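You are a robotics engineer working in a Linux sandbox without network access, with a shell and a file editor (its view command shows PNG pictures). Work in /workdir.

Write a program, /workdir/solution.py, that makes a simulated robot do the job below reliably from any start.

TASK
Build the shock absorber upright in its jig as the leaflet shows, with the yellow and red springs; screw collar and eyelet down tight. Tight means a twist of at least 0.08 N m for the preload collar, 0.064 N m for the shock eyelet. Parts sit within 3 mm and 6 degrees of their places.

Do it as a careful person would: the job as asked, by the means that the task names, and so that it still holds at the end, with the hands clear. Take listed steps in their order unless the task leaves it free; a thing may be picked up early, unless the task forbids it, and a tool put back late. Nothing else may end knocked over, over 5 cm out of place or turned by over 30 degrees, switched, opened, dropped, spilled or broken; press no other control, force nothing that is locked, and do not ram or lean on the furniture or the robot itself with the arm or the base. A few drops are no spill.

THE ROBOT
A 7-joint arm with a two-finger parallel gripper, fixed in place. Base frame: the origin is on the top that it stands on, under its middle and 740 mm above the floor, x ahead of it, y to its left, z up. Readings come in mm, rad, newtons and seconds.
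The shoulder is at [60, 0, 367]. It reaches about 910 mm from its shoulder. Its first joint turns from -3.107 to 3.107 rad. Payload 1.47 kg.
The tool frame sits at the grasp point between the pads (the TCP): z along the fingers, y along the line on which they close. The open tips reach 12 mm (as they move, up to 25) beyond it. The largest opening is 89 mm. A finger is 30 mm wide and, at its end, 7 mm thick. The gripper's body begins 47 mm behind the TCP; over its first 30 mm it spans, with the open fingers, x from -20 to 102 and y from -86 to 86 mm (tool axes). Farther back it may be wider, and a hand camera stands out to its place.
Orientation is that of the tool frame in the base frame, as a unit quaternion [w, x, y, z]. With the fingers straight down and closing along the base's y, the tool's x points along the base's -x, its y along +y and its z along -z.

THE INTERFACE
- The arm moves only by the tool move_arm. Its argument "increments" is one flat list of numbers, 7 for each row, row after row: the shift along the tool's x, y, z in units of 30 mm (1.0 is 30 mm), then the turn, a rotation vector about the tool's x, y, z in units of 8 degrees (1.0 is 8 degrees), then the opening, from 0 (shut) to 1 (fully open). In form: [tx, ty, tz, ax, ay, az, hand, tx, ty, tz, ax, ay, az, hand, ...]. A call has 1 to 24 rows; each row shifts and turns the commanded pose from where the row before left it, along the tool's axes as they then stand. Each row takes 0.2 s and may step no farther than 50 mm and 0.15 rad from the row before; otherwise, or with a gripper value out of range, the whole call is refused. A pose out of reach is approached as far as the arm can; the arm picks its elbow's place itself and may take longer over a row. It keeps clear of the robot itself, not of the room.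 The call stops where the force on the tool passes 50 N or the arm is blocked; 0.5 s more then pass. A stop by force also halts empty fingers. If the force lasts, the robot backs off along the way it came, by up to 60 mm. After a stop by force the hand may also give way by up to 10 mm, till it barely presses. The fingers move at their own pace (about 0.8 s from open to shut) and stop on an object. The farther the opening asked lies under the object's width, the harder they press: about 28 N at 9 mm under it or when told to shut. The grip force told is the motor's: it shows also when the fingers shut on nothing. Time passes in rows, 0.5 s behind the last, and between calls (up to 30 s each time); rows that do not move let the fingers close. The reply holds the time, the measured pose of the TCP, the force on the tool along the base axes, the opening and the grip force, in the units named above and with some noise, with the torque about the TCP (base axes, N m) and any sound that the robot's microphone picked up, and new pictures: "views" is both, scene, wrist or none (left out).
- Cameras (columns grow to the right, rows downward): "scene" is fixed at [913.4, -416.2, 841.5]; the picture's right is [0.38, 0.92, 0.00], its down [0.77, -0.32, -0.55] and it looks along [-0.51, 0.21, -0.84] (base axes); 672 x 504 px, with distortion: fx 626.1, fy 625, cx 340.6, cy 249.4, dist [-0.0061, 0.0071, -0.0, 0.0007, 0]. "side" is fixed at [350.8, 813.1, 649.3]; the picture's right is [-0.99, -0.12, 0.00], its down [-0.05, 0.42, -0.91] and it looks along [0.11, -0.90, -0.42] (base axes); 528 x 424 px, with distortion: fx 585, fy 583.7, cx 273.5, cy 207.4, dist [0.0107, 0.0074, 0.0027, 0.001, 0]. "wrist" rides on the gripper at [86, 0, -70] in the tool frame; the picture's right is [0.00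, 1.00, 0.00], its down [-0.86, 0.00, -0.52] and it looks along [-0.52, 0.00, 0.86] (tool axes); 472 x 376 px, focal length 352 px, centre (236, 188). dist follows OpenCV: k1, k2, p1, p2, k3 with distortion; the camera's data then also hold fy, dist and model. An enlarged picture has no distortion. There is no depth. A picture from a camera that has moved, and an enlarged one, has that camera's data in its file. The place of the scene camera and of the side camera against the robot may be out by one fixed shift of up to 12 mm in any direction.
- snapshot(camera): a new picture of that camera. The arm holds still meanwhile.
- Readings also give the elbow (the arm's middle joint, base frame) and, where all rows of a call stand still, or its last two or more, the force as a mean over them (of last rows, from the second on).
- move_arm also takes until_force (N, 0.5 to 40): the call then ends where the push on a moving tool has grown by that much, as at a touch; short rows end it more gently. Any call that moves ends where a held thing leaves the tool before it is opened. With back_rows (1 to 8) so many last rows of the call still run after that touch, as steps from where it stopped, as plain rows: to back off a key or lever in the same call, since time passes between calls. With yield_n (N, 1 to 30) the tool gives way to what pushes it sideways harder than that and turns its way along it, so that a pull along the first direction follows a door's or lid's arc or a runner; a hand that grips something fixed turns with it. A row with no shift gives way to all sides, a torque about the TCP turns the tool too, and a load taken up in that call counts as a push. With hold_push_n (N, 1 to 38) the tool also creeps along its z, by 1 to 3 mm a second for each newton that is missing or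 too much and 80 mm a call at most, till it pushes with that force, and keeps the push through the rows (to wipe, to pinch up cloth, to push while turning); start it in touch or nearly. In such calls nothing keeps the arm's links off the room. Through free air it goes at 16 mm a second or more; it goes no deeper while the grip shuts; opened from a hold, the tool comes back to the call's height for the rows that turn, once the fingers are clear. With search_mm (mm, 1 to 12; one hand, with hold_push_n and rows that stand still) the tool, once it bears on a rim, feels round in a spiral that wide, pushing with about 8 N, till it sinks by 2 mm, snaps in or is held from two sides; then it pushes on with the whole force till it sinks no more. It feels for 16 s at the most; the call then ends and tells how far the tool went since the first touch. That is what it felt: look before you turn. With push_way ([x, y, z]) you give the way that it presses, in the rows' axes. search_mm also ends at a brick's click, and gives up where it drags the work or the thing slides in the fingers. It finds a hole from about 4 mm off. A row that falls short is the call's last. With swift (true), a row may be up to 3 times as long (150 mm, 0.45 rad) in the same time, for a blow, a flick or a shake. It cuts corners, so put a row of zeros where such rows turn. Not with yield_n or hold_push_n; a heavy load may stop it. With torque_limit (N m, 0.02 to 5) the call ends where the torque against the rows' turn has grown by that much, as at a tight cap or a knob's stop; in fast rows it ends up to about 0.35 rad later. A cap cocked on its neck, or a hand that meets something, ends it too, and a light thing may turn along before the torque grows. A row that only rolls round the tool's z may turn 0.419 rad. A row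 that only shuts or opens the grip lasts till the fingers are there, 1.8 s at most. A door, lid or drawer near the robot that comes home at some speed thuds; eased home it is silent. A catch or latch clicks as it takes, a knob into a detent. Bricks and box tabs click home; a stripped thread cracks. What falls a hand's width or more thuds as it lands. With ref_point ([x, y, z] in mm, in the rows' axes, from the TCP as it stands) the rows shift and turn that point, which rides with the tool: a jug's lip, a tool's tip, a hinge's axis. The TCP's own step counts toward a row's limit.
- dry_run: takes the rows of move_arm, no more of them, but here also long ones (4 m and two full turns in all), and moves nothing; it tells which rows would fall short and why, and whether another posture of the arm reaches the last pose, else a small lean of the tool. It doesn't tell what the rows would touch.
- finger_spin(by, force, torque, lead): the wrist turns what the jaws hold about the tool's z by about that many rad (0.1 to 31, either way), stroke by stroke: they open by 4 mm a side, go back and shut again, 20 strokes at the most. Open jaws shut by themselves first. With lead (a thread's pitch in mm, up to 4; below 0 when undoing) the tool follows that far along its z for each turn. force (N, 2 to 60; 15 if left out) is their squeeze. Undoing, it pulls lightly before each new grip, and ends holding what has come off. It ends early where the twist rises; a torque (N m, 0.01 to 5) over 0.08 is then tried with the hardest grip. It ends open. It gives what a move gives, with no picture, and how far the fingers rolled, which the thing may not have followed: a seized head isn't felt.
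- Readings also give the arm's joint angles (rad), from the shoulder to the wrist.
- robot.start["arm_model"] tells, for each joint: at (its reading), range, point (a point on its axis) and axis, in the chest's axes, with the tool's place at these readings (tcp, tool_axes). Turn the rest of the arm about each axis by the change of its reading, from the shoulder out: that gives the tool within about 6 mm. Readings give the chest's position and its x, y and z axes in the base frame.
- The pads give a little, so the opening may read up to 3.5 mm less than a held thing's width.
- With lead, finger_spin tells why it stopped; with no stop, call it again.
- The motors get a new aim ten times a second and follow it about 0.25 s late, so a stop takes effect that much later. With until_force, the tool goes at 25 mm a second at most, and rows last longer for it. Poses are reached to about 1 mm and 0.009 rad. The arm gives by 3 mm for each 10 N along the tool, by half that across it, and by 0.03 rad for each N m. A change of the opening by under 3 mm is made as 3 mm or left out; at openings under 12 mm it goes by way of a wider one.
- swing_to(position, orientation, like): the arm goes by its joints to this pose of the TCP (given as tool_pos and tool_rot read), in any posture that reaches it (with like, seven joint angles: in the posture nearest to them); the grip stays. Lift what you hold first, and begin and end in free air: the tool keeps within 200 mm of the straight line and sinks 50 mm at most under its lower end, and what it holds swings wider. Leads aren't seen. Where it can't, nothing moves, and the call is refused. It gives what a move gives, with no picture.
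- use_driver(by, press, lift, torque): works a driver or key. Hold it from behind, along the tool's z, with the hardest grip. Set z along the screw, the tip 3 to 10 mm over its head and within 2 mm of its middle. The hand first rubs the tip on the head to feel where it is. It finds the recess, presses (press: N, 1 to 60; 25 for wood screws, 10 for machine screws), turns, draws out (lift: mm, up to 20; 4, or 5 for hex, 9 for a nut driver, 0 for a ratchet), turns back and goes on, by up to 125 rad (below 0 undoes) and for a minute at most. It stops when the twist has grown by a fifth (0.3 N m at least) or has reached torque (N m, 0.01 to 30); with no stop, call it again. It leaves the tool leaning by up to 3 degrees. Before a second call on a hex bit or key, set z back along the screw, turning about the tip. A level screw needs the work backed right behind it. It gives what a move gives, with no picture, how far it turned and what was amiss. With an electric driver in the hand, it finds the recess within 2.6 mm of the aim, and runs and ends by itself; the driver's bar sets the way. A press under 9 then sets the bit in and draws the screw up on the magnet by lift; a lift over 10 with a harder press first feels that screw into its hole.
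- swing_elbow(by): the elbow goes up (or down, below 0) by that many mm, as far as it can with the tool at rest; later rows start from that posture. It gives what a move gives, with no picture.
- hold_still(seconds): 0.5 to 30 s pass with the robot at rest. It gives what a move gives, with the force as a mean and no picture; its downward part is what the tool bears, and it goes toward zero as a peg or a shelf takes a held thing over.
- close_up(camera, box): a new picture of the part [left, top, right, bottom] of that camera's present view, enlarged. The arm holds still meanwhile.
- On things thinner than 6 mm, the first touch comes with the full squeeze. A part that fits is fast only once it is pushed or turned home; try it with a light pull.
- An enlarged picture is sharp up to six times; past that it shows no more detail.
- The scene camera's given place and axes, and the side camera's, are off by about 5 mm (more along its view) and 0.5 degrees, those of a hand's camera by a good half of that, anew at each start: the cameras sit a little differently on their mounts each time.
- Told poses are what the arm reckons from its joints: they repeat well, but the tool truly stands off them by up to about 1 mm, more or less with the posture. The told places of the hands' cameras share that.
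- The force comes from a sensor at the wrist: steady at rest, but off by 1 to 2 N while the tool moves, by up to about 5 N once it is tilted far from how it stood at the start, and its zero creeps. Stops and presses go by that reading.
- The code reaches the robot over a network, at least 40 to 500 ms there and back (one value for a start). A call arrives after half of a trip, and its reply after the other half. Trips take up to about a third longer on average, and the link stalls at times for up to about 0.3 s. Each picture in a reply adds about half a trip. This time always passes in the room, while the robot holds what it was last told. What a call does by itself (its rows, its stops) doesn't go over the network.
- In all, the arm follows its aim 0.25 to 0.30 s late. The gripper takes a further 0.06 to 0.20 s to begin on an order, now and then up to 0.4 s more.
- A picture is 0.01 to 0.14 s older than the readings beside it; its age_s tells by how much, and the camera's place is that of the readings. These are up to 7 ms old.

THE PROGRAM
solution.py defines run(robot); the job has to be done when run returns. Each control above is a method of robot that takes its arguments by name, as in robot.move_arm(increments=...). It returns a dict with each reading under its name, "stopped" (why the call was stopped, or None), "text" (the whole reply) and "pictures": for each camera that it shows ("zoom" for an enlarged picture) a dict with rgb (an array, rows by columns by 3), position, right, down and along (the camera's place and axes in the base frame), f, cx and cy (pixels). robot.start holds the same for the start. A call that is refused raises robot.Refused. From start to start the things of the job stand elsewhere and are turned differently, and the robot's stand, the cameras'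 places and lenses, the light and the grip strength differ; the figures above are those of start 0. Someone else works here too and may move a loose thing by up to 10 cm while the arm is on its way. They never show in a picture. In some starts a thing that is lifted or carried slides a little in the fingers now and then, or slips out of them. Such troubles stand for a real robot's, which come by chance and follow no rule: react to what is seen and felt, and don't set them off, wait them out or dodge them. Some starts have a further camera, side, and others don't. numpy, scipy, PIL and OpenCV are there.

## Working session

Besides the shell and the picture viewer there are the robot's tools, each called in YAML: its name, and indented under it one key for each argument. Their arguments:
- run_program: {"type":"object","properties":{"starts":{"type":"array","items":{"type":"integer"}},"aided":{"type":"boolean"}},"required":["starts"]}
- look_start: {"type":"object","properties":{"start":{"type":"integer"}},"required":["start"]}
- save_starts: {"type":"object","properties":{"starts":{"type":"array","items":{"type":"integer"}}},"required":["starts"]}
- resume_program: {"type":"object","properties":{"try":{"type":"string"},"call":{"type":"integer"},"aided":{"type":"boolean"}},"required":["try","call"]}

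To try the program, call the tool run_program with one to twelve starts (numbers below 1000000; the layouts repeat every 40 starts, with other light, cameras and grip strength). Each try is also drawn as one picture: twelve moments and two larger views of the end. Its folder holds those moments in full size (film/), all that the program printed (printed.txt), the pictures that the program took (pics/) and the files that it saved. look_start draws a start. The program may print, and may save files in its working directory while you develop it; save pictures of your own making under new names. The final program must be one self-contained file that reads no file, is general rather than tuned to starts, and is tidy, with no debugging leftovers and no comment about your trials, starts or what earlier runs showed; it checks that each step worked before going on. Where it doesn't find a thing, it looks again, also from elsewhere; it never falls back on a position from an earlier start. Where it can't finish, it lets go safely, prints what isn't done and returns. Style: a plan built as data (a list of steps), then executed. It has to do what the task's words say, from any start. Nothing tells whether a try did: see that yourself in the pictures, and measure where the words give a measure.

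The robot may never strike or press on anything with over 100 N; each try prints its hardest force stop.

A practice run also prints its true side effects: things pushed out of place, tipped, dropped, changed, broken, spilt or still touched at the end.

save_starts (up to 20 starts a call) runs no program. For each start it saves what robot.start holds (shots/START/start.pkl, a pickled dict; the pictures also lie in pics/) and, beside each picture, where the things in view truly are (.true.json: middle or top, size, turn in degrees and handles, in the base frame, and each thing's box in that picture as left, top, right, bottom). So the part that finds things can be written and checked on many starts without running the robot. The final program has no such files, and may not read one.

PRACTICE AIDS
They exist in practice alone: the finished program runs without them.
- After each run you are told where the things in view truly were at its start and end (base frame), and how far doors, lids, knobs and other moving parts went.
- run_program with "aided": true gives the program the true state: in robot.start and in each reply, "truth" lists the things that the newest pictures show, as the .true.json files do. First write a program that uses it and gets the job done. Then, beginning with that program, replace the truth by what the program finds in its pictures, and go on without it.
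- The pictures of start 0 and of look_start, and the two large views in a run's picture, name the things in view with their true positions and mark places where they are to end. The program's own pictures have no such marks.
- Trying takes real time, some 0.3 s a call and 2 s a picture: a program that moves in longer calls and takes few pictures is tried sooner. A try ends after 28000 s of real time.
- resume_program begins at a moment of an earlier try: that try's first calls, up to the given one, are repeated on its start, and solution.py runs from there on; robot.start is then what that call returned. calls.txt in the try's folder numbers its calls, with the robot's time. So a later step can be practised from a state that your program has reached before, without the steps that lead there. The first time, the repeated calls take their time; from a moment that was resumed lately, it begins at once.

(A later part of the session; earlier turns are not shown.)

```bash
cd /workdir && cat src/60_scout.py src/70_grips.py src/90_plan.py
```

```text
# ---------------------------------------------------------------- finding things

LOOSE = ("body", "green spring", "red spring", "yellow spring", "collar", "cup", "eyelet", "coupler")
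OVER_THE_BOARD = ((190, 70), (190, -80), (0, -80), (-190, -80), (-190, 70), (0, 70))
ROUND_THE_BOARD = ((330, 120), (330, -110), (100, -150), (-100, -150), (-330, -110), (-330, 120), (-100, 150), (100, 150))


class Scout:
    """Keeps the world up to date with the cameras."""

    def __init__(self, robot, arm, world):
        self.robot, self.arm, self.world = robot, arm, world
        self.fixed_views = []
        self.handled = set()
        self.calibrated = False

    def overview(self, points, distance=400):
        """Whole wrist pictures from above those of the points that the arm can look at."""
        views = []
        for point in points:
            with contextlib.suppress(NoWay):
                self.arm.look_from(point, distance, 12 * DEG, without=self.world.stack)
                views.append(self.arm.picture())
        return views

    def find_bench(self):
        """Finds the board and the leaflet roughly: by the fixed cameras, failing that by the wrist camera."""
        cameras = [name for name in self.robot.start["pictures"] if name != "wrist"]
        self.fixed_views = [View(self.robot.start["pictures"]["scene"], Lens())]
        board = find_board(self.fixed_views)
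        self.arm.set_opening(FULL_OPENING)
        self.arm.rise_to(380)
        wrist_views = []
        for bearing in np.array([0, -40, 40, -80, 80, -120, 120]) * DEG:
            if board is None:
                wrist_views += self.overview([450 * heading(bearing)], 560)
                self.fixed_views = [View(self.robot.snapshot(camera=name)["pictures"][name], Lens()) for name in cameras]
                board = find_board(self.fixed_views + wrist_views)
        if board is None:
            raise Trouble("the kit's board is nowhere to be seen")
        self.world.poses.update(board=board, fittings=board, jig=board @ JIG_HOME,
                                leaflet=find_leaflet(board, self.fixed_views + wrist_views))

    def calibrate_camera(self):
        """Learns the wrist camera's colour cast from the grey board, and its error on the hand from the jig."""
        arm, board = self.arm, self.world.poses["board"]
        arm.lens.error = np.eye(4)
        views = self.overview([self.world.poses["jig"][:3, 3]])
        grid = flat_poses(np.arange(-120, 121, 8), np.arange(-90, 91, 8), [0.0])[:, :3, 3] + BOARD_TOP * Z
        colours = colours_at(moved(board, grid), views) + 1
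        arm.lens.gain = np.median(colours.mean(1, keepdims=True) / colours, 0).astype(np.float32)
        fits = [recognise("jig", point, views) for point in candidates("jig", views, board, self.screens("jig"))[:2]]
        score, jig = max(fits, key=lambda found: found[0], default=(0, None))
        if score < 0.4:
            raise Trouble("the jig is not to be seen")
        self.world.move("jig", jig)
        middle, views = jig[:3, 3], []
        for distance, slant, roll in ((330, 5, 90), (330, 5, -90), (200, 25, -90), (200, 25, 0), (200, 25, 90), (200, 25, 180)):
            rolls = np.arctan2(middle[1], middle[0]) + (roll + np.array([-20, 0, 20])) * DEG
            with contextlib.suppress(NoWay):
                arm.look_from(middle, distance, slant * DEG, without=("jig",), rolls=rolls)
                views.append(arm.picture(middle, 70))
        jig = calibrate(arm.lens, SHAPES["jig"], jig, views)
        if len(views) < 4 or min(agreement(SHAPES["jig"], jig, [view], reach=0.9) for view in views) < SURE - 0.15:
            raise Trouble("the wrist camera's views of the jig do not agree")
        self.world.move("jig", jig)
        self.calibrated = True

    def survey(self):
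        """Looks over the whole board and finds every thing that is not yet assembled."""
        poses = self.world.poses
        views = self.overview(moved(poses["board"], [(x, y, 15) for x, y in OVER_THE_BOARD]))
        poses["board"] = poses["fittings"] = refine_board(poses["board"], views)
        poses["leaflet"] = find_leaflet(poses["board"], self.fixed_views + views)
        if "body" not in self.handled:
            poses.setdefault("body", poses["board"] @ BODY_HOME)
        taken = [*self.world.stack[1:], *(self.arm.load or ())[:1]]
        doubtful = [name for name in ("jig", *LOOSE) if name not in taken and not self.spot(name, views)]
        for name in doubtful:
            self.search(name, views)
        self.check_stack()

    def check_stack(self):
        """Strikes off the stack, from the top down, the parts that no longer sit on it."""
        world = self.world
        for name in world.stack[:0:-1]:
            if self.confirm(name, world.poses[name][:3, 3], world.poses[name]) and world.is_seated(name):
                return
            world.stack.pop()
            world.tight.discard(name)

    def spot(self, name, views):
        """Looks for a thing in wide views, first where it last was. Tells whether it is beyond doubt."""
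        last = self.world.poses.pop(name, None)
        places = [] if last is None else [(last[:3, 3], last)]
        places += [(point, None) for point in candidates(name, views, self.world.poses["board"], self.screens(name))[:2]]
        if last is not None:
            self.world.poses[name] = last
        for point, expected in places:
            score, T = recognise(name, point, views, self.screens(name, point), expected, name in self.handled)
            if score > (SURE - 0.1 if name in ("jig", "body") and expected is not None else 0.68):
                if name != "jig" or gap(T, last)[0] > 4:
                    self.world.move(name, T)
                return True
        return False

    def screens(self, name, point=None):
        """What may hide a thing; the stack does not count for the jig, since it goes where the jig goes."""
        if name == "jig":
            return self.world.screens(self.world.stack, point)
        return self.world.screens([name], point)

    def confirm(self, name, point, expected=None):
        """Takes two close looks at a place. Tells whether the thing is there, and if so notes its pose."""
        size = norm(SHAPES[name].high[1:])
        near = [name, "fittings", *(self.world.stack if point[2] > 55 or name == "jig" else ())]
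        slant = (50 if point[2] > 55 else 28) * DEG
        views = []
        with contextlib.suppress(NoWay):
            for _ in range(2):
                self.arm.look_from(point, 205 + 0.5 * size, slant, [view.eye for view in views], near)
                views.append(self.arm.picture(point, size + (22 if expected is not None else 32)))
        if not views:
            return False
        screens = self.screens(name, point)
        score, T = recognise(name, point, views, screens, expected, name in self.handled)
        if score < SURE or min(agreement(SHAPES[name], T, [view], screens) for view in views) < SURE - 0.1:
            return False
        self.world.move(name, T)
        return True

    def search(self, name, views=None):
        """Looks for a thing all over the board, on the stack if it may have got there, and round the board."""
        board, tried = self.world.poses["board"], []
        for stations in (OVER_THE_BOARD, ROUND_THE_BOARD):
            views = views or self.overview(moved(board, [(x, y, 15) for x, y in stations]))
            for point in candidates(name, views, board, self.screens(name)):
                if all(norm(point - other) > 15 for other in tried):
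                    tried.append(point)
                    score, T = recognise(name, point, views, self.screens(name, point), None, name in self.handled)
                    if self.confirm(name, T[:3, 3] if score > 0.4 else point, T if score > 0.4 else None):
                        return
            if name in self.handled and stations is OVER_THE_BOARD:
                for height in np.arange(0, way_on(name), 25):
                    T = raised_by(self.world.seat(name), height)
                    if self.confirm(name, T[:3, 3], T):
                        return
            views = None
        raise Trouble(f"the {name} is nowhere to be seen")

    def locate(self, name):
        """Measures a thing's pose closely, searching for it if it is no longer where it was."""
        last = self.world.poses.get(name)
        if last is None or not self.confirm(name, last[:3, 3], last):
            self.search(name)
        return self.world.poses[name]


# ---------------------------------------------------------------- grips and seats

@dataclass(frozen=True, eq=False)
class Grip:
    """A pose of the tool in a part's frame, and the width that the fingers close on.

    For a level grip the frame is first turned about the part's axis till its x axis points up."""
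    tool: np.ndarray
    width: float
    cost: float
    level: bool = True


def grip_pose(lean, height, x, z):
    """The tool leaning against the part's axis, whose point at this height lies at (x, 0, z) in the tool.

    With a lean above nought the camera is on the low side."""
    return frame(height * Z, -Z, -X) @ turn(-lean * DEG * Y) @ shift([-x, 0, -z])


def corner_pose(lean, height, width):
    """A grip on a flat round thing: the fingers' lowest corner is at this height, close by the axis."""
    inset = np.interp(abs(lean), [0, 30], [15.3, 2.0])
    x = np.copysign(15.3 - inset * np.cos(lean * DEG), lean)
    return grip_pose(lean, height, x, tip_reach(width) + inset * np.sin(abs(lean) * DEG))


def ring_grips(width, lowest, usual):
    return [Grip(corner_pose(lean, lowest + rise, width), width, abs(lean - usual) / 40 + 0.4 * rise)
            for lean in (usual, usual - 7, -22, 0, 22) for rise in (0, 1.5, 3)]


def spring_grips(length):
    upright = [Grip(grip_pose(lean, length / 2 - 10, 0, 15), 36, abs(lean + 33) / 40) for lean in (-33, -42, -20, 0)]
    sideways = [Grip(grip_pose(lean, height, 0, 15), 36, 0.6 + abs(lean - 45) / 150 + abs(height - length / 6) / 60)
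                for lean in (45, 60, 75, 90, -90, -75, -62) for height in {0, length / 2 - 17.5}]
    return upright + sideways


def eyelet_grips():
    across_the_head = [Grip(frame(8 * Z, Y, side * Z) @ turn(skew * DEG * Z) @ corner_pose(lean, rise - 3.2, 21), 21,
                            abs(lean + 40) / 60 + 0.5 * (side < 0) + abs(skew) / 20 + 0.4 * rise, level=False)
                       for side in (1, -1) for lean in (-40, -25, 0, 20) for skew in (0, -25, 25) for rise in (0, 1.5)]
    end_to_end = [Grip(frame([0, 0, 0], X, side * Y) @ corner_pose(lean, rise - 5, 37) @ shift(-x * X), 37,
                       1 + abs(x) / 20 + 0.3 * rise)
                  for side in (1, -1) for lean, x in ((0, 0), (0, 9), (0, -9), (20, 0), (-20, 0), (-35, 0), (-50, 0))
                  for rise in (0, 2)]
    return across_the_head + end_to_end


GRIPS = {
    "body": [Grip(grip_pose(lean, height, 0, 19.5), 23.8, abs(lean - 42) / 50 + abs(height + 25) / 30)
             for lean in (42, 50, 60, 75) for height in (-27, -25, -23, -21, -10)],
    "collar": ring_grips(41, -4.5, -36),
    "yellow spring": spring_grips(35),
    "coupler": ring_grips(37.8, -4.0, -33),
    "red spring": spring_grips(70),
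    "cup": ring_grips(37.8, -3.5, -33),
    "eyelet": eyelet_grips(),
}


def symmetries(name):
    """The turns after which a part serves as it did before."""
    spins = [turn(angle * DEG * Z) for angle in range(0, 360, 180 if name in ("body", "eyelet") else 15)]
    return spins + ([turn(np.pi * X) @ spin for spin in spins] if name in REVERSIBLE else [])


# How a part is lowered on to its seat, if not as the rings and springs: millimetres a row, force that ends it, size of a nudge.
TOUCH = {"body": (2.0, 5, 2.0), "eyelet": (0.8, 3.5, 1.2)}


@dataclass(frozen=True)
class Thread:
    """How a threaded part is screwed down. Angles are in degrees; the first lean and stroke are the best."""
    pitch: float
    width: float
    opening: float
    grip_height: float
    leans: tuple
    strokes: tuple
    piece: float
    near: float


# A stroke is made in pieces, and in small steps once the twist says that the end is near. The eyelet's
# strokes end in line with the jig's block, as the leaflet shows it from above.
THREADS = {"collar": Thread(1.5, 41, 57, -45, (42, 38, 50, 60), (120, 80, 60, 40), 20, 0.06),
           "eyelet": Thread(1.0, 10, 30, 104, (0, 15, -15), (180,), 30, 0.11)}
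HARD_STOP = 0.27


# ---------------------------------------------------------------- the plan

@dataclass(frozen=True)
class Step:
    text: str
    action: str
    arguments: tuple = ()


PLAN = [
    Step("find the kit's board", "scout.find_bench"),
    Step("check the wrist camera against the jig", "scout.calibrate_camera"),
    Step("find the parts", "scout.survey"),
    Step("stand the body in the jig", "assemble", ("body",)),
    Step("put the preload collar on", "assemble", ("collar",)),
    Step("screw the preload collar down tight", "tighten", ("collar", 0.08)),
    Step("put the yellow spring on", "assemble", ("yellow spring",)),
    Step("put the spring coupler on", "assemble", ("coupler",)),
    Step("put the red spring on", "assemble", ("red spring",)),
    Step("put the spring cup on", "assemble", ("cup",)),
    Step("put the eyelet on", "assemble", ("eyelet",)),
    Step("screw the eyelet down tight", "tighten", ("eyelet", 0.064)),
    Step("take the hand away", "stand_clear"),
]
MISHAPS = 4


def run(robot):
    worker, done, mishap = Worker(robot), set(), None
    for count in itertools.count():
        try:
            if mishap:
                worker.recover(mishap)
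                done = {step for step in done if worker.still_holds(step)}
            for step in PLAN:
                if step not in done:
                    operator.attrgetter(step.action)(worker)(*step.arguments)
                    done.add(step)
            print("The shock absorber is built.")
            return
        except Trouble as trouble:
            print(f"Trouble: {trouble}.")
            mishap = trouble
        if count == MISHAPS:
            break
    with contextlib.suppress(Trouble):
        worker.stand_clear()
    print("Not done: " + "; ".join(step.text for step in PLAN if step not in done) + ".")
```

```bash
cd /workdir && cat src/80_worker.py
```

```text
# ---------------------------------------------------------------- choosing grips

class Planner:
    """Works out the ways in which the hand can grip, seat, set down and turn the parts."""

    def __init__(self, arm, world):
        self.arm, self.world = arm, world

    def clear(self, options, opening, without, least):
        """The options whose paths leave the hand room; the tighter ones are made dearer."""
        if not options:
            return []
        poses = np.array([option.path for option in options])
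        room = self.world.hand_clearance(poses.reshape(-1, 4, 4), opening, without, enough=10.0)
        room = room.reshape(poses.shape[:2]).min(1)
        return [replace(option, cost=option.cost + 0.1 * (10 - spare)) for option, spare in zip(options, room) if spare >= least]

    def ways_to_seat(self, name, in_hand, width):
        """Ways to bring a held part down on its seat; the detail is the part's turn on the seat."""
        seat, to_tool = self.world.seat(name), inverse(in_hand)
        heights = np.linspace(way_on(name) + 25, -1, 5)
        options = [Option(0, [seat @ shift(height * Z) @ spin @ to_tool for height in heights], spin)
                   for spin in symmetries(name) if (spin @ to_tool)[2, 2] < 0.3]
        return self.clear(options, width + 12, [name], 0.5)

    def free_spots(self, name):
        """Places on the board with much room round them and within easy reach."""
        grid = flat_poses(np.arange(-230, 231, 20), np.arange(-100, 101, 20), [0.0])[:, :3, 3] + BOARD_TOP * Z
        spots = moved(self.world.poses["board"], grid)
        room = self.world.clearance(spots[:, None] + [[0, 0, 12], [0, 0, 70]], np.zeros(2), [name, *GROUND], 110.0)
        return spots[np.argsort(np.abs(norm(spots[:, :2]) - 470) / 8 - room)[[0, 6]]]

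    def ways_to_set_down(self, name, in_hand, width):
        """Ways to set a held part down on a free spot, as nearly upright (or flat) as the grip allows."""
        points, options = moved(in_hand, SHAPES[name].surface(3)), []
        for spot, lean, bearing in itertools.product(self.free_spots(name), range(-60, 61, 4), range(0, 360, 45)):
            tool = frame(spot, -Z, heading(bearing * DEG)) @ turn(lean * DEG * Y)
            part, placed = tool @ in_hand, moved(tool, points)
            tool = shift([*(spot - part[:3, 3])[:2], BOARD_TOP - placed[:, 2].min()]) @ tool
            amiss = angle_between(part[:3, 2], Z)
            if name in REVERSIBLE:
                amiss = min(amiss, np.pi - amiss)
            if name in ("body", "eyelet") or isinstance(SHAPES[name], Spring):
                amiss = min(abs(amiss - np.pi / 2) + 0.1, amiss if name in REVERSIBLE else np.inf)
            options.append(Option(4 * amiss + abs(lean) / 200, [raised_by(tool, 75), raised_by(tool, 15), tool]))
        options.sort(key=lambda option: option.cost)
        for first in range(0, len(options), 48):
            batch = self.clear(options[first:first + 48], width + 14, [name], 0.3)
            if batch:
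                return batch
        return []

    def lift_for(self, name):
        """How far a part has to be lifted to be clear of what is round it."""
        if self.world.is_on_the_stack(name):
            return max(75, way_on(name) - self.world.seating_error(name)[1] + 15)
        return 75

    def ways_to_come_down(self, name, grip):
        """Ways to come down on a part with a grip; the detail is the grip and the opening to come with."""
        world, part = self.world, self.world.poses[name]
        if grip.level and not (name == "body" and world.is_on_the_stack(name)):
            part = frame(part[:3, 3], part[:3, 2], Z)
        tools = np.array([part @ spin @ grip.tool for spin in symmetries(name)])
        tools = tools[tools[:, 2, 2] < -0.4]
        things = [other for other in world.poses if other not in GROUND]
        tools = tools[world.hand_clearance(tools, grip.width, things, enough=2.0) > 0.7]
        found, heights = [], (self.lift_for(name), 45, 14, 0)
        for margin, slanted, extra in ((16, False, 0), (8, False, 0.6), (16, True, 0.8), (8, True, 1.4)):
            opening = grip.width + margin
            options = [Option(grip.cost + extra + 0.8 * abs(tool[2, 1]),
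                              [shift(h * (-tool[:3, 2] if slanted else Z)) @ tool for h in heights], (grip, opening))
                       for tool in tools[world.hand_clearance(tools, opening, things, enough=2.0) > 0.7]]
            found += self.clear(options, opening, [name, *GROUND], 1.0)
            if len(found) > len(tools) / 3:
                break
        return found

    def way_out(self, name, tool, width):
        """A shift by which the gripped part can be lifted without brushing anything, or None."""
        if self.world.is_on_the_stack(name):
            return self.lift_for(name) * self.world.seat(name)[:3, 2]
        load = moved(inverse(tool) @ self.world.poses[name], SHAPES[name].surface(6))
        for way in [Z, *(Z + slope * heading(bearing * DEG) for slope in (0.5, 1.2) for bearing in range(0, 360, 45))]:
            tools = [shift(height * way) @ tool for height in (14, 26, 40, 55, 75)]
            if self.world.hand_clearance(tools, width, [name], load, 3.0).min() > (0.5 if way is Z else 2.5):
                return 75 * way
        return None

    def ways_to_grip(self, name, ways_onward):
        """Good ways to grip a part from which `ways_onward` can go on, with the cost of that added."""
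        found, best = [], np.inf
        for grip in sorted(GRIPS[name], key=lambda grip: grip.cost):
            if grip.cost > best - 0.9:
                break
            options = [option for option in self.arm.rank(self.ways_to_come_down(name, grip))[:8]
                       if self.way_out(name, option.path[-1], grip.width) is not None]
            if options:
                in_hand = inverse(options[0].path[-1]) @ self.world.poses[name]
                for onward in self.arm.rank(ways_onward(name, in_hand, grip.width))[:1]:
                    found += [replace(option, cost=option.cost + onward.cost) for option in options]
                    best = min(best, options[0].cost + onward.cost)
        return sorted(found, key=lambda option: option.cost)[:30]

    def ways_to_turn(self, name):
        """Clockwise strokes round a threaded part's axis; the detail is that axis and the stroke's angle."""
        thread, part, body = THREADS[name], self.world.poses[name], self.world.poses["body"]
        middle = part[:3, 3] + part[:3, 2] * (body[2, 3] + thread.grip_height - part[2, 3])
        axis = frame(middle, Z, self.world.poses["jig"][:3, 0])
        options = []
        for lean, stroke, spin in itertools.product(thread.leans, thread.strokes, symmetries(name)):
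            poses = [axis @ turn(angle * DEG * Z) @ spin @ grip_pose(lean, 0, 0, 16) for angle in np.linspace(0, stroke, 9)]
            cost = abs(lean - thread.leans[0]) / 25 + (thread.strokes[0] - stroke) / 50
            options.append(Option(cost, [poses[0] @ shift(-60 * Z), poses[0] @ shift(-25 * Z), *poses], (axis, stroke)))
        options.sort(key=lambda option: option.cost)
        for first in range(0, len(options), 96):
            batch = self.clear(options[first:first + 96], thread.opening, [name], 2.5)
            if self.arm.rank(batch):
                return batch
        raise NoWay(f"there is no room to turn the {name}")


# ---------------------------------------------------------------- handling

# Offsets at which a part is tried on its seat, one after the other: along the camera's line of sight, and across it.
NUDGES = [(0, 0), (0, 0), (1, 0), (-1, 0), (0, 1), (0, -1), (2, 0), (-2, 0), (1, 1), (-1, -1), (-1, 1), (1, -1), (3, 0), (-3, 0)]


class Moved(Trouble):
    """A thing is no longer where it was seen."""


class Worker:
    """Picks the parts up, puts them on the stack and screws them down."""

    def __init__(self, robot):
        self.world = World()
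        self.arm = Arm(robot, self.world)
        self.scout = Scout(robot, self.arm, self.world)
        self.planner = Planner(self.arm, self.world)

    def pick(self, name, options):
        arm, shape, planned = self.arm, SHAPES[name], self.world.poses[name]
        if not options:
            raise NoWay(f"there is no room to grip the {name}")
        arm.set_opening(max(option.detail[1] for option in options))
        option = arm.enter(options)
        grip, opening = option.detail
        way_out = self.planner.way_out(name, option.path[-1], grip.width)
        arm.set_opening(opening)
        view = arm.picture(planned[:3, 3], norm(shape.high[1:]) + 14)
        score, part = fit(shape, planned, [view], (2, 2, 0.02, 1e-3, 1e-3, 1e-3), screens=self.scout.screens(name, planned[:3, 3]))
        if score < SURE - 0.15 or gap(part, planned)[0] > 5:
            raise Moved(f"the {name} is no longer where it was")
        above, _, near, goal = (part @ inverse(planned) @ T for T in option.path)
        self.scout.handled.add(name)
        if arm.go(near, step=5, until_force=7) or arm.go(goal, step=2, until_force=7):
            if gap(arm.tool, goal)[0] > 2:
                arm.go(above)
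                raise Trouble(f"the fingers met something on the way to the {name}")
        arm.set_opening(0)
        if abs(arm.width - grip.width + 1) > 4:
            arm.set_opening(opening)
            arm.go(above)
            raise Trouble(f"the fingers did not close on the {name} as they should")
        in_hand = inverse(arm.tool) @ part
        in_hand[1, 3] -= (inverse(arm.tool) @ goal @ [0, 0, 18, 1])[1]
        del self.world.poses[name]
        arm.carry(name, in_hand)
        arm.go_freely(shift(12 * unit(way_out)) @ goal, step=4)
        arm.go_freely(shift(way_out) @ goal, step=15)
        self.measure_in_hand()

    def measure_in_hand(self):
        """Sees how the part sits between the fingers, where it may have slid or swung."""
        name, in_hand = self.arm.load
        shape = SHAPES[name]
        view = self.arm.picture(moved(self.arm.tool, in_hand[:3, 3]), norm(shape.high[1:]) + 10).from_hand()
        sight = frame(view.eye, in_hand[:3, 3] - view.eye)[:3, :3]
        score, T = fit(shape, in_hand, [view], (2, 0.5, 0.2, 0.02, 0.1, 0.02), sight, (2, 1.2, 0.7, 0.45))
        slides = [shift([x, 0, z]) @ turn(angle * DEG * Y, 18 * Z) @ in_hand
                  for x in (-8, -4, 0, 4, 8) for z in (-4, 0, 4, 8) for angle in (-24, -12, 0, 12, 24)]
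        slid_score, slid = best_fit(shape, slides, [view], freedom=(5, 0.7, 5, 0.04, 0.3, 0.04))
        if slid_score > score + 0.07:
            score, T = slid_score, slid
        if score < SURE - 0.15:
            raise Trouble(f"the {name} does not sit in the fingers as it should")
        self.arm.carry(name, T)

    def let_go(self, opening):
        name, in_hand = self.arm.load
        self.world.poses[name] = self.arm.tool @ in_hand
        self.arm.carry(None)
        self.arm.set_opening(opening)

    def set_down(self):
        """Sets the held part down on a free spot of the board."""
        arm, width = self.arm, self.arm.width
        above, near, goal = arm.enter(self.planner.ways_to_set_down(*arm.load, width)).path
        if not arm.go(near, step=5, until_force=5):
            arm.go(raised_by(goal, -2), step=2, until_force=4)
        self.let_go(width + 14)
        arm.go_freely(above, step=15)

    def measure_base(self, name):
        """Measures the jig or the body from either side of the pose that the hand is in."""
        arm, world, base, middle = self.arm, self.world, base_of(name), self.arm.aim
        shape, guess = SHAPES[base], frame(world.poses[base][:3, 3], Z, world.poses["jig"][:3, 0])
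        way_down = moved(guess, [shape.high[2] * Z, max(SEATS[name] + SHAPES[name].low[2] - 12, -20) * Z])
        views, screens = [], world.screens([base], guess[:3, 3], 60)
        sideways = unit(middle[:3, 1] * [1, 1, 0])

        def merit(tool):
            in_view = visible_outline(shape, guess, arm.view_from(tool), screens)[2].sum()
            return in_view * (200 + abs((tool - middle)[:3, 3] @ sideways))

        for side in (1, -1):
            stations = [shift(side * aside * sideways + back * np.cross(sideways, Z) + up * Z) @ middle
                        for aside, up in ((50, 10), (30, 0)) for back in (-40, -20, 0, 20, 40)]
            stations = sorted((T for T, spare in zip(stations, arm.room_at(stations)) if spare > 8), key=merit, reverse=True)
            station = next((T for T in stations if arm.reaches([middle, T])), middle)
            arm.go_freely(middle, station, station)
            views.append(arm.picture(way_down, 55 if base == "jig" else 28))
        arm.go_freely(middle)
        if name == "eyelet":
            # Only the rod's tip shows by now; the cup round it tells where to expect it.
            seat = guess @ shift(SEATS["cup"] * Z)
            score, cup = best_fit(SHAPES["cup"], shifted(seat), views, freedom=(5, 5, 2, 0.02, 0.02, 1e-3))
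            guess = shift((cup - seat)[:3, 3]) @ guess
            T = fit(shape, guess, views, (0.6, 0.6, 0.2, 1e-3, 1e-3, 1e-3), reaches=(1, 0.7, 0.45), screens=[(SHAPES["cup"], cup)])[1]
        else:
            freedom = (10, 10, 1, 1e-3, 1e-3, 1) if base == "jig" else (5, 5, 0.3, 0.01, 0.01, 1e-3)
            score, T = best_fit(shape, shifted(guess), views, freedom=freedom, screens=screens)
        if score < SURE - 0.1:
            raise Moved(f"the {base} is no longer where it was")
        world.move(base, T)

    def put_on(self, name):
        """Lowers the held part on to its seat by feel, trying again a little aside where it catches."""
        arm, world, width = self.arm, self.world, self.arm.width
        spin = arm.enter(self.planner.ways_to_seat(*arm.load, width)).detail
        self.measure_base(name)
        step, force, nudge = TOUCH.get(name, (2.5, 5, 0.7))

        def tool_at(height, aside=(0, 0, 0)):
            return shift(aside) @ world.seat(name) @ shift(height * Z) @ spin @ inverse(arm.load[1])

        entry = start = way_on(name) + 4
        arm.go_freely(tool_at(entry + 10))
        self.measure_in_hand()
        arm.go_freely(tool_at(entry + 3))
        ahead = unit(np.cross(arm.tool[:3, 1], Z))
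        for count, (u, v) in enumerate(NUDGES):
            aside = nudge * (u * ahead + v * np.cross(Z, ahead))
            arm.go_freely(tool_at(start, aside), step=3)
            arm.go(tool_at(-4.5, aside), step=step, until_force=force)
            height = (inverse(world.seat(name)) @ arm.tool @ arm.load[1])[2, 3]
            if height < (1.8 if count < 6 else 5.5):
                break
            start = min(entry, height + 4)
            arm.go_freely(raised_by(arm.aim, start - height), step=3)
            self.measure_in_hand()
        above = shift((entry + 20 - height) * world.seat(name)[:3, 2]) @ arm.aim
        if height >= 5.5:
            arm.go_freely(above, step=8)
            raise Trouble(f"the {name} does not go down on to its seat")
        if name == "eyelet" and height < -2.8:
            arm.go_freely(above, step=8)
            raise Moved("the rod is not where it was seen")
        self.let_go(width + 13)
        arm.go_freely(above, step=15)
        arm.set_opening(FULL_OPENING)

    def fetch(self, name):
        """Picks a part up in a grip that can seat it, first laying it elsewhere if there is none."""
        for _ in range(3):
            options = self.planner.ways_to_grip(name, self.planner.ways_to_seat)
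            if options:
                return self.pick(name, options)
            self.pick(name, self.planner.ways_to_grip(name, self.planner.ways_to_set_down))
            self.set_down()
            self.scout.locate(name)
        raise NoWay(f"there is no grip by which the {name} can be put on")

    def assemble(self, name):
        """Puts a part on the stack and checks that it sits there."""
        if not self.arm.load:
            self.scout.locate(name)
            if not self.world.is_seated(name):
                self.fetch(name)
        if self.arm.load:
            self.put_on(name)
            self.scout.locate(name)
        if not self.world.is_seated(name):
            raise Trouble(f"the {name} does not sit as it should")
        self.world.stack.append(name)

    def twist(self, axis):
        """The torque that the hand feels about an axis, against a clockwise turn."""
        lever = (self.arm.tool - axis)[:3, 3] / 1000
        return (self.arm.torque + np.cross(lever, self.arm.force)) @ axis[:3, 2]

    def tighten(self, name, torque):
        """Screws a part down in strokes till it resists with well over the torque asked."""
        arm, world, thread = self.arm, self.world, THREADS[name]
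        arm.set_opening(thread.opening)
        option = arm.enter(self.planner.ways_to_turn(name))
        axis, stroke = option.detail
        end = option.path[2]

        def swing(start, stop):
            """Turns the hand between two places of the stroke, given in degrees before its end."""
            angles = np.linspace(start, stop, int(np.ceil(abs(stop - start) / 7.5)) + 1)[1:]
            if arm.follow([raised_by(axis, thread.pitch * a / 360) @ turn(a * DEG * Z) @ inverse(axis) @ end for a in angles]):
                raise Trouble(f"the arm was stopped: {arm.stopped}")

        if arm.go(end, step=5, until_force=7):
            arm.go(option.path[0])
            raise Trouble(f"the fingers met something on the way to the {name}")
        # The sensor's zero depends on how the hand is turned, so it is noted along an empty stroke.
        angles = np.arange(0, stroke + 1, thread.piece)
        idle = [self.twist(axis)]
        for start, stop in zip(angles, angles[1:]):
            swing(start, stop)
            idle.append(self.twist(axis))
        angle = stroke
        regrip = stroke if name == "collar" else min(20 + (yaw_of(inverse(axis) @ world.poses[name]) / DEG - 20) % 180, stroke)
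        twist = turned = 0
        while twist < 2.2 * torque and turned < 360 * (TRAVEL[name] / thread.pitch + 2):
            swing(angle, regrip)
            arm.aim = halfway(arm.aim, arm.tool)
            angle, regrip = regrip, stroke
            creep = self.twist(axis) - np.interp(angle, angles, idle)
            arm.set_opening(0)
            if abs(arm.width - thread.width) > 4:
                arm.set_opening(thread.opening)
                break
            while angle > 0 and twist < HARD_STOP:
                step = min(angle, thread.piece if twist < thread.near else 5)
                swing(angle, angle - step)
                angle, turned = angle - step, turned + step
                twist = self.twist(axis) - creep - np.interp(angle, angles, idle)
            arm.set_opening(thread.opening)
        arm.go_freely(arm.aim @ shift(-60 * Z), step=15)
        arm.set_opening(FULL_OPENING)
        self.scout.locate(name)
        if twist < 2.2 * torque or not world.is_seated(name) or world.seating_error(name)[1] > 2.2 - TRAVEL[name]:
            raise Trouble(f"the {name} is not screwed down tight")
        world.tight.add(name)

    def stand_clear(self):
        """Sets down what the hand still holds and lifts the hand well above the work."""
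        if self.arm.load:
            self.arm.rise_to(300)
            self.set_down()
        self.arm.rise_to(330)

    def recover(self, trouble):
        """After a mishap: frees the hand, unless only the stack has moved, and looks at everything afresh."""
        self.arm.follow([self.arm.aim] * 3)
        if self.arm.load and not isinstance(trouble, Moved):
            self.stand_clear()
        if not self.arm.load:
            self.arm.set_opening(max(self.arm.opening, 50))
        self.arm.rise_to(260)
        if self.scout.calibrated:
            self.scout.survey()

    def still_holds(self, step):
        """Whether what a step achieved is still so."""
        names = {"assemble": self.world.stack, "tighten": self.world.tight}.get(step.action)
        return names is None or step.arguments[0] in names
```

```bash
cd /workdir && cat src/20_shapes.py src/25_models.py src/30_vision.py
```

```text
# ---------------------------------------------------------------- solids

def slab_span(start, way, half):
    """Where rays enter and leave the layer |coordinate| < half."""
    way = np.where(np.abs(way) < 1e-9, 1e-9, way)
    return -start / way - half / np.abs(way), -start / way + half / np.abs(way)


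def circle_span(start, way, radius):
    """Where rays enter and leave a cylinder round the z axis."""
    a = np.sum(way[:, :2] ** 2, 1) + 1e-12
    middle = -np.sum(start[:, :2] * way[:, :2], 1) / a
    square = middle ** 2 - (np.sum(start[:, :2] ** 2, 1) - radius ** 2) / a
    half = np.sqrt(np.abs(square)) * np.sign(square)
    return middle - half, middle + half


def spread(low, high, spacing):
    return np.linspace(low, high, int(np.ceil((high - low) / spacing)) + 1)


def line_edges(a, b, spacing, weight=1.0):
    """Points, directions and weights along a straight edge."""
    a, b = np.asarray(a, float), np.asarray(b, float)
    count = int(np.ceil(norm(b - a) / spacing))
    points = a + (b - a) * ((np.arange(count) + 0.5) / count)[:, None]
    return points, np.tile(unit(b - a), (count, 1)), np.full(count, weight)


def loop_edges(corners, spacing):
    return joined(line_edges(a, b, spacing) for a, b in zip(corners, np.roll(corners, 1, 0)))


def rectangle(half_x, half_y, z):
    return np.array([[half_x, half_y, z], [-half_x, half_y, z], [-half_x, -half_y, z], [half_x, -half_y, z]])


def joined(pieces):
    return tuple(np.concatenate(column) for column in zip(*pieces))


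class Box:
    def __init__(self, x, y, z, place=np.eye(4)):
        spans = np.sort(np.array([x, y, z], float), 1)
        self.half = (spans[:, 1] - spans[:, 0]) / 2
        self.place = place @ shift(spans.mean(1))

    def distance(self, points):
        out = np.abs(points) - self.half
        return norm(np.maximum(out, 0)) + np.minimum(out.max(-1), 0)

    def blocks(self, start, way):
        enter, leave = slab_span(start, way, self.half - 0.2)
        return np.maximum(enter.max(1), 0) < np.minimum(leave.min(1), 1)

    def edges(self, eye, spacing):
        top, bottom = (rectangle(*self.half * [1, 1, side]) for side in (1, -1))
        return joined([loop_edges(top, spacing), loop_edges(bottom, spacing)]
                      + [line_edges(a, b, spacing) for a, b in zip(top, bottom)])

    def surface(self, spacing):
        grid = np.array(list(itertools.product(*(spread(-h, h, spacing) for h in self.half))))
        return grid[self.distance(grid) > -1e-6]


class Tube:
    """A cylinder along z with rounded rims and perhaps a bore."""

    def __init__(self, radius, z, bore=0.0, fillet=0.6, place=np.eye(4)):
        self.radius, self.bore, self.fillet = radius, bore, fillet
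        self.half = np.array([radius, radius, abs(z[1] - z[0]) / 2])
        self.place = place @ shift([0, 0, np.mean(z)])

    def distance(self, points):
        out = np.stack([norm(points[..., :2]) - self.radius, np.abs(points[..., 2]) - self.half[2]], -1)
        return norm(np.maximum(out, 0)) + np.minimum(out.max(-1), 0)

    def blocks(self, start, way):
        skin = 0.1 + 0.3 * self.fillet
        low, high = slab_span(start[:, 2], way[:, 2], self.half[2] - skin)
        enter, leave = circle_span(start, way, self.radius - skin)
        enter, leave = np.maximum(np.maximum(enter, low), 0), np.minimum(np.minimum(leave, high), 1)
        if not self.bore:
            return enter < leave
        hole = circle_span(start, way, self.bore + 0.1)
        return (enter < leave) & ~((hole[0] <= enter) & (leave <= hole[1]))

    def edges(self, eye, spacing):
        radius, height, fillet = self.radius, self.half[2], self.fillet
        pieces = []
        for up in (Z, -Z):
            out = self.spokes(radius, spacing)
            along = np.cross(Z, out)
            core = out * (radius - fillet) + up * (height - fillet)
            side = unit(np.cross(along, eye - core))
            side *= np.sign(np.sum(side * (out + up), 1))[:, None]
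            outline = (np.sum(side * out, 1) >= 0) & (side @ up >= 0)
            rim = core + fillet * np.where(outline[:, None], side, unit(out + up))
            pieces.append((rim, along, np.where(outline, 1.0, 0.3 if fillet < 2 else 0.0)))
            if self.bore:
                out = self.spokes(self.bore, spacing)
                pieces.append((out * self.bore + up * height, np.cross(Z, out), np.full(len(out), 0.7)))
        if norm(eye[:2]) > radius + 1:
            for side in (1, -1):
                out = radius * heading(np.arctan2(eye[1], eye[0]) + side * np.arccos(radius / norm(eye[:2])))
                foreshortening = np.sin(angle_between(eye, Z))
                pieces.append(line_edges(out - Z * (height - fillet), out + Z * (height - fillet),
                                         spacing / max(foreshortening, 0.2)))
        return joined(pieces)

    def surface(self, spacing):
        wall = self.spokes(self.radius, spacing) * self.radius
        return np.concatenate([wall + Z * z for z in spread(-self.half[2], self.half[2], spacing)])

    @staticmethod
    def spokes(radius, spacing):
        return heading(np.linspace(0, 2 * np.pi, max(12, int(2 * np.pi * radius / spacing)), endpoint=False))


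def bar(a, b, wide, thick, across):
    """A box from point a to point b that is `thick` along the direction `across`."""
    way = np.subtract(b, a)
    return Box((-thick / 2, thick / 2), (-wide / 2, wide / 2), (0, norm(way)), frame(a, way, across))


class Shape:
    """A rigid thing made of solids. Marks are edges drawn on it besides those of the solids."""

    def __init__(self, *solids, marks=None, spacing=1.6):
        self.solids, self.marks, self.spacing = solids, marks, spacing
        self.inward = [inverse(solid.place) for solid in solids]
        corners = np.concatenate([moved(solid.place, solid.half * list(itertools.product((1, -1), repeat=3)))
                                  for solid in solids])
        self.low, self.high = corners.min(0), corners.max(0)

    def distance(self, points):
        return np.min([solid.distance(moved(T, points)) for solid, T in zip(self.solids, self.inward)], 0)

    def hides(self, points, eye):
        hidden = np.zeros(len(points), bool)
        for solid, T in zip(self.solids, self.inward):
            start = moved(T, points)
            hidden |= solid.blocks(start, moved(T, eye) - start)
        return hidden

    def surface(self, spacing):
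        return np.concatenate([moved(solid.place, solid.surface(spacing)) for solid in self.solids])

    def outline(self, eye):
        """Points, directions and weights of the edges that show from the eye."""
        pieces = [self.marks] if self.marks else []
        for solid, T in zip(self.solids, self.inward):
            points, directions, weights = solid.edges(moved(T, eye), self.spacing)
            pieces.append((moved(solid.place, points), directions @ T[:3, :3], weights))
        points, directions, weights = joined(pieces)
        shown = (weights > 0) & ~self.hides(points, eye)
        return points[shown], directions[shown], weights[shown]


class Spring(Shape):
    """A right-handed coil with closed ends; as an obstacle it counts as its envelope."""
    WIRE = 1.5

    def __init__(self, length, coils, colour):
        super().__init__(Tube(18, (-length / 2, length / 2), bore=14.6))
        self.colour = colour
        turns = np.linspace(0, coils, int(coils * 72) + 1)
        end, rise = length / 2 - self.WIRE, 2.3
        height = np.interp(turns, [0, 0.9, coils - 0.9, coils], [-end, rise - end, end - rise, end])
        self.wire = 16.3 * heading(2 * np.pi * turns) + height[:, None] * Z
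        self.wire_way = unit(np.gradient(self.wire, axis=0))


# ---------------------------------------------------------------- the things of the job
# Each part has its origin in its middle and its z axis up as it stands in the finished shock.

EYE = frame([0, 0, 8], Y)
SHAPES = {
    "jig": Shape(Tube(50, (-23, -6), fillet=3), Box((-20.4, 20.4), (-16.9, 16.9), (-8, 20)),
                 marks=loop_edges(rectangle(10, 6.5, 20), 1.2), spacing=2.5),
    "body": Shape(Tube(2.55, (20, 87)), Tube(8.7, (10, 25.5), fillet=1), Tube(11.9, (-60, 17.2), fillet=1.9),
                  Tube(15.4, (-67.2, -55.5), fillet=1.2), Box((-7.5, 7.5), (-4.2, 4.2), (-82, -62)),
                  Box((-3.5, 3.5), (-3.9, 3.9), (-88, -78)), spacing=2),
    "collar": Shape(Tube(14.25, (-6.2, 6.4), bore=12.5, fillet=0.4), Tube(20.6, (-6.5, 2.1), bore=13.3)),
    "yellow spring": Spring(35, 5, "yellow"),
    "coupler": Shape(Tube(14.15, (-6.8, 6.8), bore=12.5, fillet=0.4), Tube(18.9, (-3.5, 3.5), bore=13.3)),
    "red spring": Spring(70, 8, "red"),
    "green spring": Spring(70, 8, "green"),
    "cup": Shape(Tube(8.85, (-6.7, 6.6), bore=3.65, fillet=0.4), Tube(14, (-7, 0), bore=5),
                 Tube(18.9, (-2.3, 4), bore=6, fillet=0.8)),
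    "eyelet": Shape(Tube(6.35, (-18.5, -1.5), bore=2.9), Tube(10.5, (-4.3, 4.3), fillet=0.4, place=EYE),
                    marks=joined(loop_edges(moved(EYE, Tube.spokes(4.8, 1.2) * 4.8 + Z * z), 2) for z in (4.9, -4.9)),
                    spacing=1.2),
    "board": Shape(Box((-280, 280), (-150, 150), (0, BOARD_TOP)), spacing=12),
    "leaflet": Shape(Box((-210, 210), (0, 4), (0, 297), turn([-27 * DEG, 0, 0])), spacing=12),
    "fittings": Shape(*[Box((x - 6, x + 6), (-76 + side * 12.5, -76 + side * 21), (BOARD_TOP, 24))
                        for x in (-174, -223) for side in (1, -1)],
                      *[Tube(3.5, (BOARD_TOP, 20), place=shift([x, -85, 0])) for x in (120, 200)],
                      Box((192, 208), (-93, -77), (BOARD_TOP, 11))),
    "table": Shape(Box((-2000, 2000), (-2000, 2000), (-200, 0))),
    "stand": Shape(Box((-137, 137), (-127, 227), (62, 107)), Tube(115, (0, 70), place=shift([0, 50, 0])),
                   Tube(68, (100, 430), place=shift([60, 0, 0])), Tube(40, (100, 1200), place=shift([-100, 175, 0]))),
}


def tip_reach(opening):
    """How far the fingertips stand out beyond the TCP."""
    return np.sqrt(55 ** 2 - (opening / 2 - 9) ** 2) - 29.4


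@functools.lru_cache(64)
def fingers(opening):
    inner, tip = opening / 2, tip_reach(opening)
    solids = []
    for side in (1, -1):
        solids += [Box((-15.3, 15.3), (side * inner, side * (inner + 7)), (tip - 39, tip)),
                   Box((-9, 9), (side * (inner + 7), side * (inner + 13)), (tip - 42, tip - 7)),
                   Box((-14, 14), (side * (inner + 1), side * (inner + 17)), (tip - 56, tip - 39))]
    return Shape(*solids)


@functools.lru_cache(64)
def hand_points(opening):
    """Points all over the hand (tool frame), each with the room that it needs."""
    links = []
    for side in (1, -1):
        knuckle = (0, side * (opening / 2 + 9), tip_reach(opening) - 47)
        elbow = (0, side * (46 + 0.39 * opening), np.interp(opening, [0, 45, 89], [-45, -52, -65]))
        links += [bar(knuckle, elbow, 16, 14, X), bar(elbow, (0, side * 40, -88), 16, 14, X),
                  bar(knuckle, (0, side * (14 + 0.27 * opening), -50), 13, 28, X)]
    housing = Shape(*links, Box((-24, 24), (-51, 51), (-85, -46)), Box((-30, 30), (-51, 51), (-125, -85)),
                    Box((-37, 37), (-47, 47), (-162, -125)), Tube(42, (-200, -160)),
                    Box((-56, -30), (-17, 17), (-122, -79)), bar((35, 0, -120), (84, 0, -94), 12, 12, Y),
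                    bar((100.5, 0, -96), (86.5, 0, -69), 27, 34, Y))
    tips, rest = fingers(opening).surface(4.5), housing.surface(7)
    rest = rest[housing.distance(rest) > -1]
    return np.vstack([tips, rest]), np.r_[np.zeros(len(tips)), np.full(len(rest), 1.5)]


# ---------------------------------------------------------------- seeing

def smooth(image, sigma):
    return cv2.GaussianBlur(image, (0, 0), sigma)


def sample(image, uv):
    """The image's values at the pixel places uv (... x 2); nought outside."""
    flat = np.clip(uv, -9, 9999).astype(np.float32).reshape(-1, uv.shape[-2], 2)
    values = cv2.remap(image, flat, None, cv2.INTER_LINEAR)
    return values.reshape(uv.shape[:-1] + image.shape[2:])


class Lens:
    """What has been learnt about a camera: its colour cast, and its error on the hand."""

    def __init__(self):
        self.gain = np.ones(3, np.float32)
        self.error = np.eye(4)


class View:
    """A picture with its camera. For the wrist camera, the hand is its fingers and its load as (shape, pose in the tool)."""

    def __init__(self, picture, lens, tool=None, hand=()):
        self.rgb, self.lens, self.tool, self.hand = np.asarray(picture["rgb"]), lens, tool, hand
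        self.told = pose(picture["position"], np.column_stack([picture[k] for k in ("right", "down", "along")]))
        self.focal = np.array([picture["f"], picture.get("fy") or picture["f"]], float)
        self.centre = np.array([picture["cx"], picture["cy"]], float) - 0.5
        self.size = np.array(self.rgb.shape[1::-1])
        self.masks = {}

    @property
    def camera(self):
        return self.told if self.tool is None else self.tool @ self.lens.error @ inverse(self.tool) @ self.told

    @property
    def eye(self):
        return self.camera[:3, 3]

    def from_hand(self):
        """The same view as one of the hand's load, with the tool frame in place of the base frame."""
        view = copy.copy(self)
        view.told, view.tool, view.hand = inverse(self.tool) @ self.told, np.eye(4), self.hand[:1]
        return view

    def project(self, points):
        local = moved(inverse(self.camera), points)
        return self.centre + self.focal * local[..., :2] / np.maximum(local[..., 2:], 1e-3)

    def pixel(self, point):
        """Millimetres per pixel at a point."""
        return norm(point - self.eye) / self.focal[0]

    def sees(self, points, screens=()):
        """Which points lie in the picture and behind neither the hand nor a screen (shape, pose)."""
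        uv, eye = self.project(points), self.eye
        seen = np.all((uv > 2) & (uv < self.size - 3), 1)
        for shape, T in [*((shape, self.tool @ T) for shape, T in self.hand), *screens]:
            seen[seen] = ~shape.hides(moved(inverse(T), points[seen]), moved(inverse(T), eye))
        return seen

    def image(self):
        return smooth(self.rgb.astype(np.float32) * self.lens.gain, 0.9)

    def edges(self):
        """Squared contrast times (cos, sin) of twice its direction, in units of a faint edge."""
        level = smooth(self.image.mean(2), 4)[..., None] + 25
        gx, gy = (cv2.Sobel(self.image, cv2.CV_32F, *order) / level for order in ((1, 0), (0, 1)))
        field = np.dstack([np.sum(gx * gx - gy * gy, 2), np.sum(2 * gx * gy, 2)])
        return field / np.float32(max(0.15 ** 2, 6 * np.median(norm(field))))

    def paleness(self):
        """High on the grey board and the white leaflet, low on wood, walls and floor."""
        red, blue = self.image[..., 0], self.image[..., 2]
        return smooth((blue - red - 8) / (blue + red + 20), 1)

    def mask(self, colour):
        """How surely each pixel has this colour, from 0 to 1."""
        if colour not in self.masks:
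            r, g, b = np.moveaxis(self.image, 2, 0)
            grey = (r + g + b) / 3
            if colour == "red":
                excess = (r - np.maximum(g, b)) / (r + 12) - 0.36
            elif colour == "green":
                excess = (g - np.maximum(r, b)) / (g + 12) - 0.14
            elif colour == "blue":
                excess = (b - r) / (b + 12) - 0.38
            elif colour == "yellow":
                yellowness = (g - b) / (g + 8)
                around = cv2.morphologyEx(smooth(yellowness, 2), cv2.MORPH_OPEN, np.ones((25, 25), np.uint8))
                excess = np.minimum(yellowness - 0.34 - 0.6 * np.clip(around, 0, 0.3), 0.26 - np.abs(g / (r + 1) - 0.82))
            else:
                excess = np.minimum(0.56 - grey / np.percentile(grey, 85), 0.29 - np.ptp(self.image, axis=2) / (grey + 20))
            self.masks[colour] = np.clip(0.5 + 5 * excess, 0, 1).astype(np.float32)
        return self.masks[colour]


def doubled_normal(direction):
    """(cos, sin) of twice the angle of the normal to an image direction."""
    x, y = np.moveaxis(unit(direction), -1, 0)
    return np.stack([y * y - x * x, -2 * x * y], -1)


def visible_outline(shape, T, view, screens):
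    points, directions, weights = shape.outline(moved(inverse(T), view.eye))
    points, directions = moved(T, points), directions @ T[:3, :3].T
    seen = view.sees(points, screens)
    return points[seen], directions[seen], weights[seen]


def match_edges(shape, T, view, reach, screens):
    """Pairs the shape's edges with those of the picture.

    Gives points, the directions across their edges, the picture's offsets along these, weights,
    and the (found, expected) amount of edge."""
    points, directions, weights = visible_outline(shape, T, view, screens)
    if len(points) < 8:
        return None
    across = unit(np.cross(directions, points - view.eye))
    pixel = view.pixel(points.mean(0))
    reach = max(reach, 0.9 * pixel)
    step = max(0.6 * pixel, reach / 14)
    offsets = step * np.arange(-np.ceil(2 * reach / step) - 1, np.ceil(2 * reach / step) + 2)
    uv = view.project(points)
    lines = uv[:, None] + offsets[:, None] * (view.project(points + across) - uv)[:, None]
    normal = doubled_normal(view.project(points + 0.5 * directions) - uv)
    strength = np.sqrt(np.maximum(np.sum(sample(view.edges, lines) * normal[:, None], 2), 0))
    before, here, after = strength[:, :-2], strength[:, 1:-1], strength[:, 2:]
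    places = offsets[1:-1] + step * np.clip(0.5 * (after - before) / np.maximum(2 * here - before - after, 1e-6), -1, 1)
    merit = ((here > before) & (here >= after)) * here ** 2 / (here ** 2 + 1) * np.exp(-0.5 * (places / reach) ** 2)
    best = np.arange(len(points)), np.argmax(merit * here ** 0.3, 1)
    found = weights * merit[best]
    return points, across, places[best], found, (found.sum(), weights.sum())


def match_wire(spring, T, view, reach, screens):
    """As match_edges, for a spring: pairs its wire with the pixels of its colour, both ways."""
    points, directions = moved(T, spring.wire), spring.wire_way @ T[:3, :3].T
    seen = view.sees(points, screens)
    rows, columns = np.nonzero(view.mask(spring.colour) > 0.5)
    if seen.sum() < 20 or len(rows) < 20:
        return None
    points, directions = points[seen], directions[seen]
    across = unit(np.cross(directions, points - view.eye))
    uv = view.project(points)
    stride = view.project(points + across) - uv
    pixels = np.column_stack([columns, rows])
    pixels = pixels[np.all((pixels > uv.min(0) - 8 * norm(stride).max()) & (pixels < uv.max(0) + 8 * norm(stride).max()), 1)]
    if len(pixels) < 20:
        return None
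    pixels = pixels[np.random.default_rng(0).permutation(len(pixels))[:1500]]
    own = np.r_[cKDTree(uv).query(pixels)[1], np.arange(len(uv))]
    partner = np.vstack([pixels, pixels[cKDTree(pixels).query(uv)[1]]])
    offsets = np.sum((partner - uv[own]) * stride[own], 1) / norm(stride[own]) ** 2
    apart = norm(partner - uv[own]) / norm(stride[own])
    slack = np.r_[np.full(len(pixels), spring.WIRE + 0.5 * view.pixel(T[:3, 3])), np.full(len(uv), 0.6)]
    near = 1 / (1 + (np.maximum(apart - slack, 0) / max(reach, 0.4)) ** 2)
    share = np.r_[np.full(len(pixels), 0.4 * len(uv) / len(pixels)), np.full(len(uv), 0.2)]
    covered = near[:len(pixels)].mean() * near[len(pixels):].mean()
    return points[own], across[own], offsets, share * near, (covered * len(uv), len(uv))


def match(shape, *arguments):
    return (match_wire if isinstance(shape, Spring) else match_edges)(shape, *arguments)


def agreement(shape, T, views, screens=(), reach=0.45):
    """The share of the shape's expected edges (or wire) that the views show where they should be."""
    matches = [match(shape, T, view, reach, screens) for view in views]
    found, expected = np.sum([(0, 1e-6)] + [m[4] for m in matches if m], 0)
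    return found / expected


FREE = (30, 30, 30, 1, 1, 1)
ON_BOARD = (30, 30, 0.01, 1e-4, 1e-4, 1)


def fit(shape, guess, views, freedom=FREE, axes=np.eye(3), reaches=(3, 2, 1.2, 0.7, 0.45), screens=()):
    """Moves the shape from the guess till it fits the views. Gives (agreement, pose).

    Freedom tells how far it may be expected to shift along and turn about the given axes."""
    T = guess
    spring_back = np.diag(1 / np.square(freedom))
    for reach in np.repeat(reaches, 2):
        away = np.r_[(T - guess)[:3, 3] @ axes, rotvec_of(T @ inverse(guess)) @ axes]
        H, g = spring_back + np.diag([0.5, 0.5, 0.5, 150, 150, 150]), -spring_back @ away
        for found in filter(None, (match(shape, T, view, reach, screens) for view in views)):
            points, across, offsets, weights, _ = found
            J = np.hstack([across @ axes, np.cross(points - T[:3, 3], across) @ axes])
            H, g = H + 4 * (J.T * weights) @ J, g + 4 * (J.T * weights) @ offsets
        step = np.linalg.solve(H, g)
        T = shift(axes @ step[:3]) @ turn(axes @ step[3:], T[:3, 3]) @ T
    return agreement(shape, T, views, screens), T


def best_fit(shape, guesses, views, **options):
    """Fits the more promising guesses roughly and the best of those fully."""
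    if len(guesses) > 14:
        guesses = sorted(guesses, key=lambda T: -agreement(shape, T, views, options.get("screens", ()), 2.5))[:14]
    rough = sorted((fit(shape, guess, views, reaches=(4, 2), **options) for guess in guesses), key=lambda f: -f[0])
    return max((fit(shape, T, views, reaches=(2, 1.2, 0.7, 0.45), **options) for _, T in rough[:3]), key=lambda f: f[0])


def shifted(T):
    """Guesses round a pose."""
    return [shift([x, y, 0]) @ T for x in (0, -3, 3) for y in (0, -3, 3)]


def calibrate(lens, shape, T, views):
    """Finds the wrist camera's error on the hand from views of one thing that stands on the board."""
    spring_back = np.diag(1 / np.square([3, 3, 3, 0.006, 0.006, 0.006]))
    for reach in np.repeat((4, 3, 2, 1.2, 0.7, 0.45), 3):
        H, g = np.eye(9) * 0.1, np.zeros(9)
        H[:6, :6] += spring_back
        g[:6] -= spring_back @ np.r_[lens.error[:3, 3], rotvec_of(lens.error)]
        for view in views:
            found = match(shape, T, view, reach, ())
            if found:
                points, across, offsets, weights, _ = found
                local, way = moved(inverse(view.tool), points), across @ view.tool[:3, :3]
                J = np.column_stack([-way, -np.cross(local, way), across[:, :2], np.cross(points - T[:3, 3], across)[:, 2]])
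                H, g = H + (J.T * weights) @ J, g + (J.T * weights) @ offsets
        step = np.linalg.solve(H, g)
        lens.error = shift(step[:3]) @ turn(step[3:6]) @ lens.error
        T = shift([*step[6:8], 0]) @ turn(Z * step[8], T[:3, 3]) @ T
    return T
```

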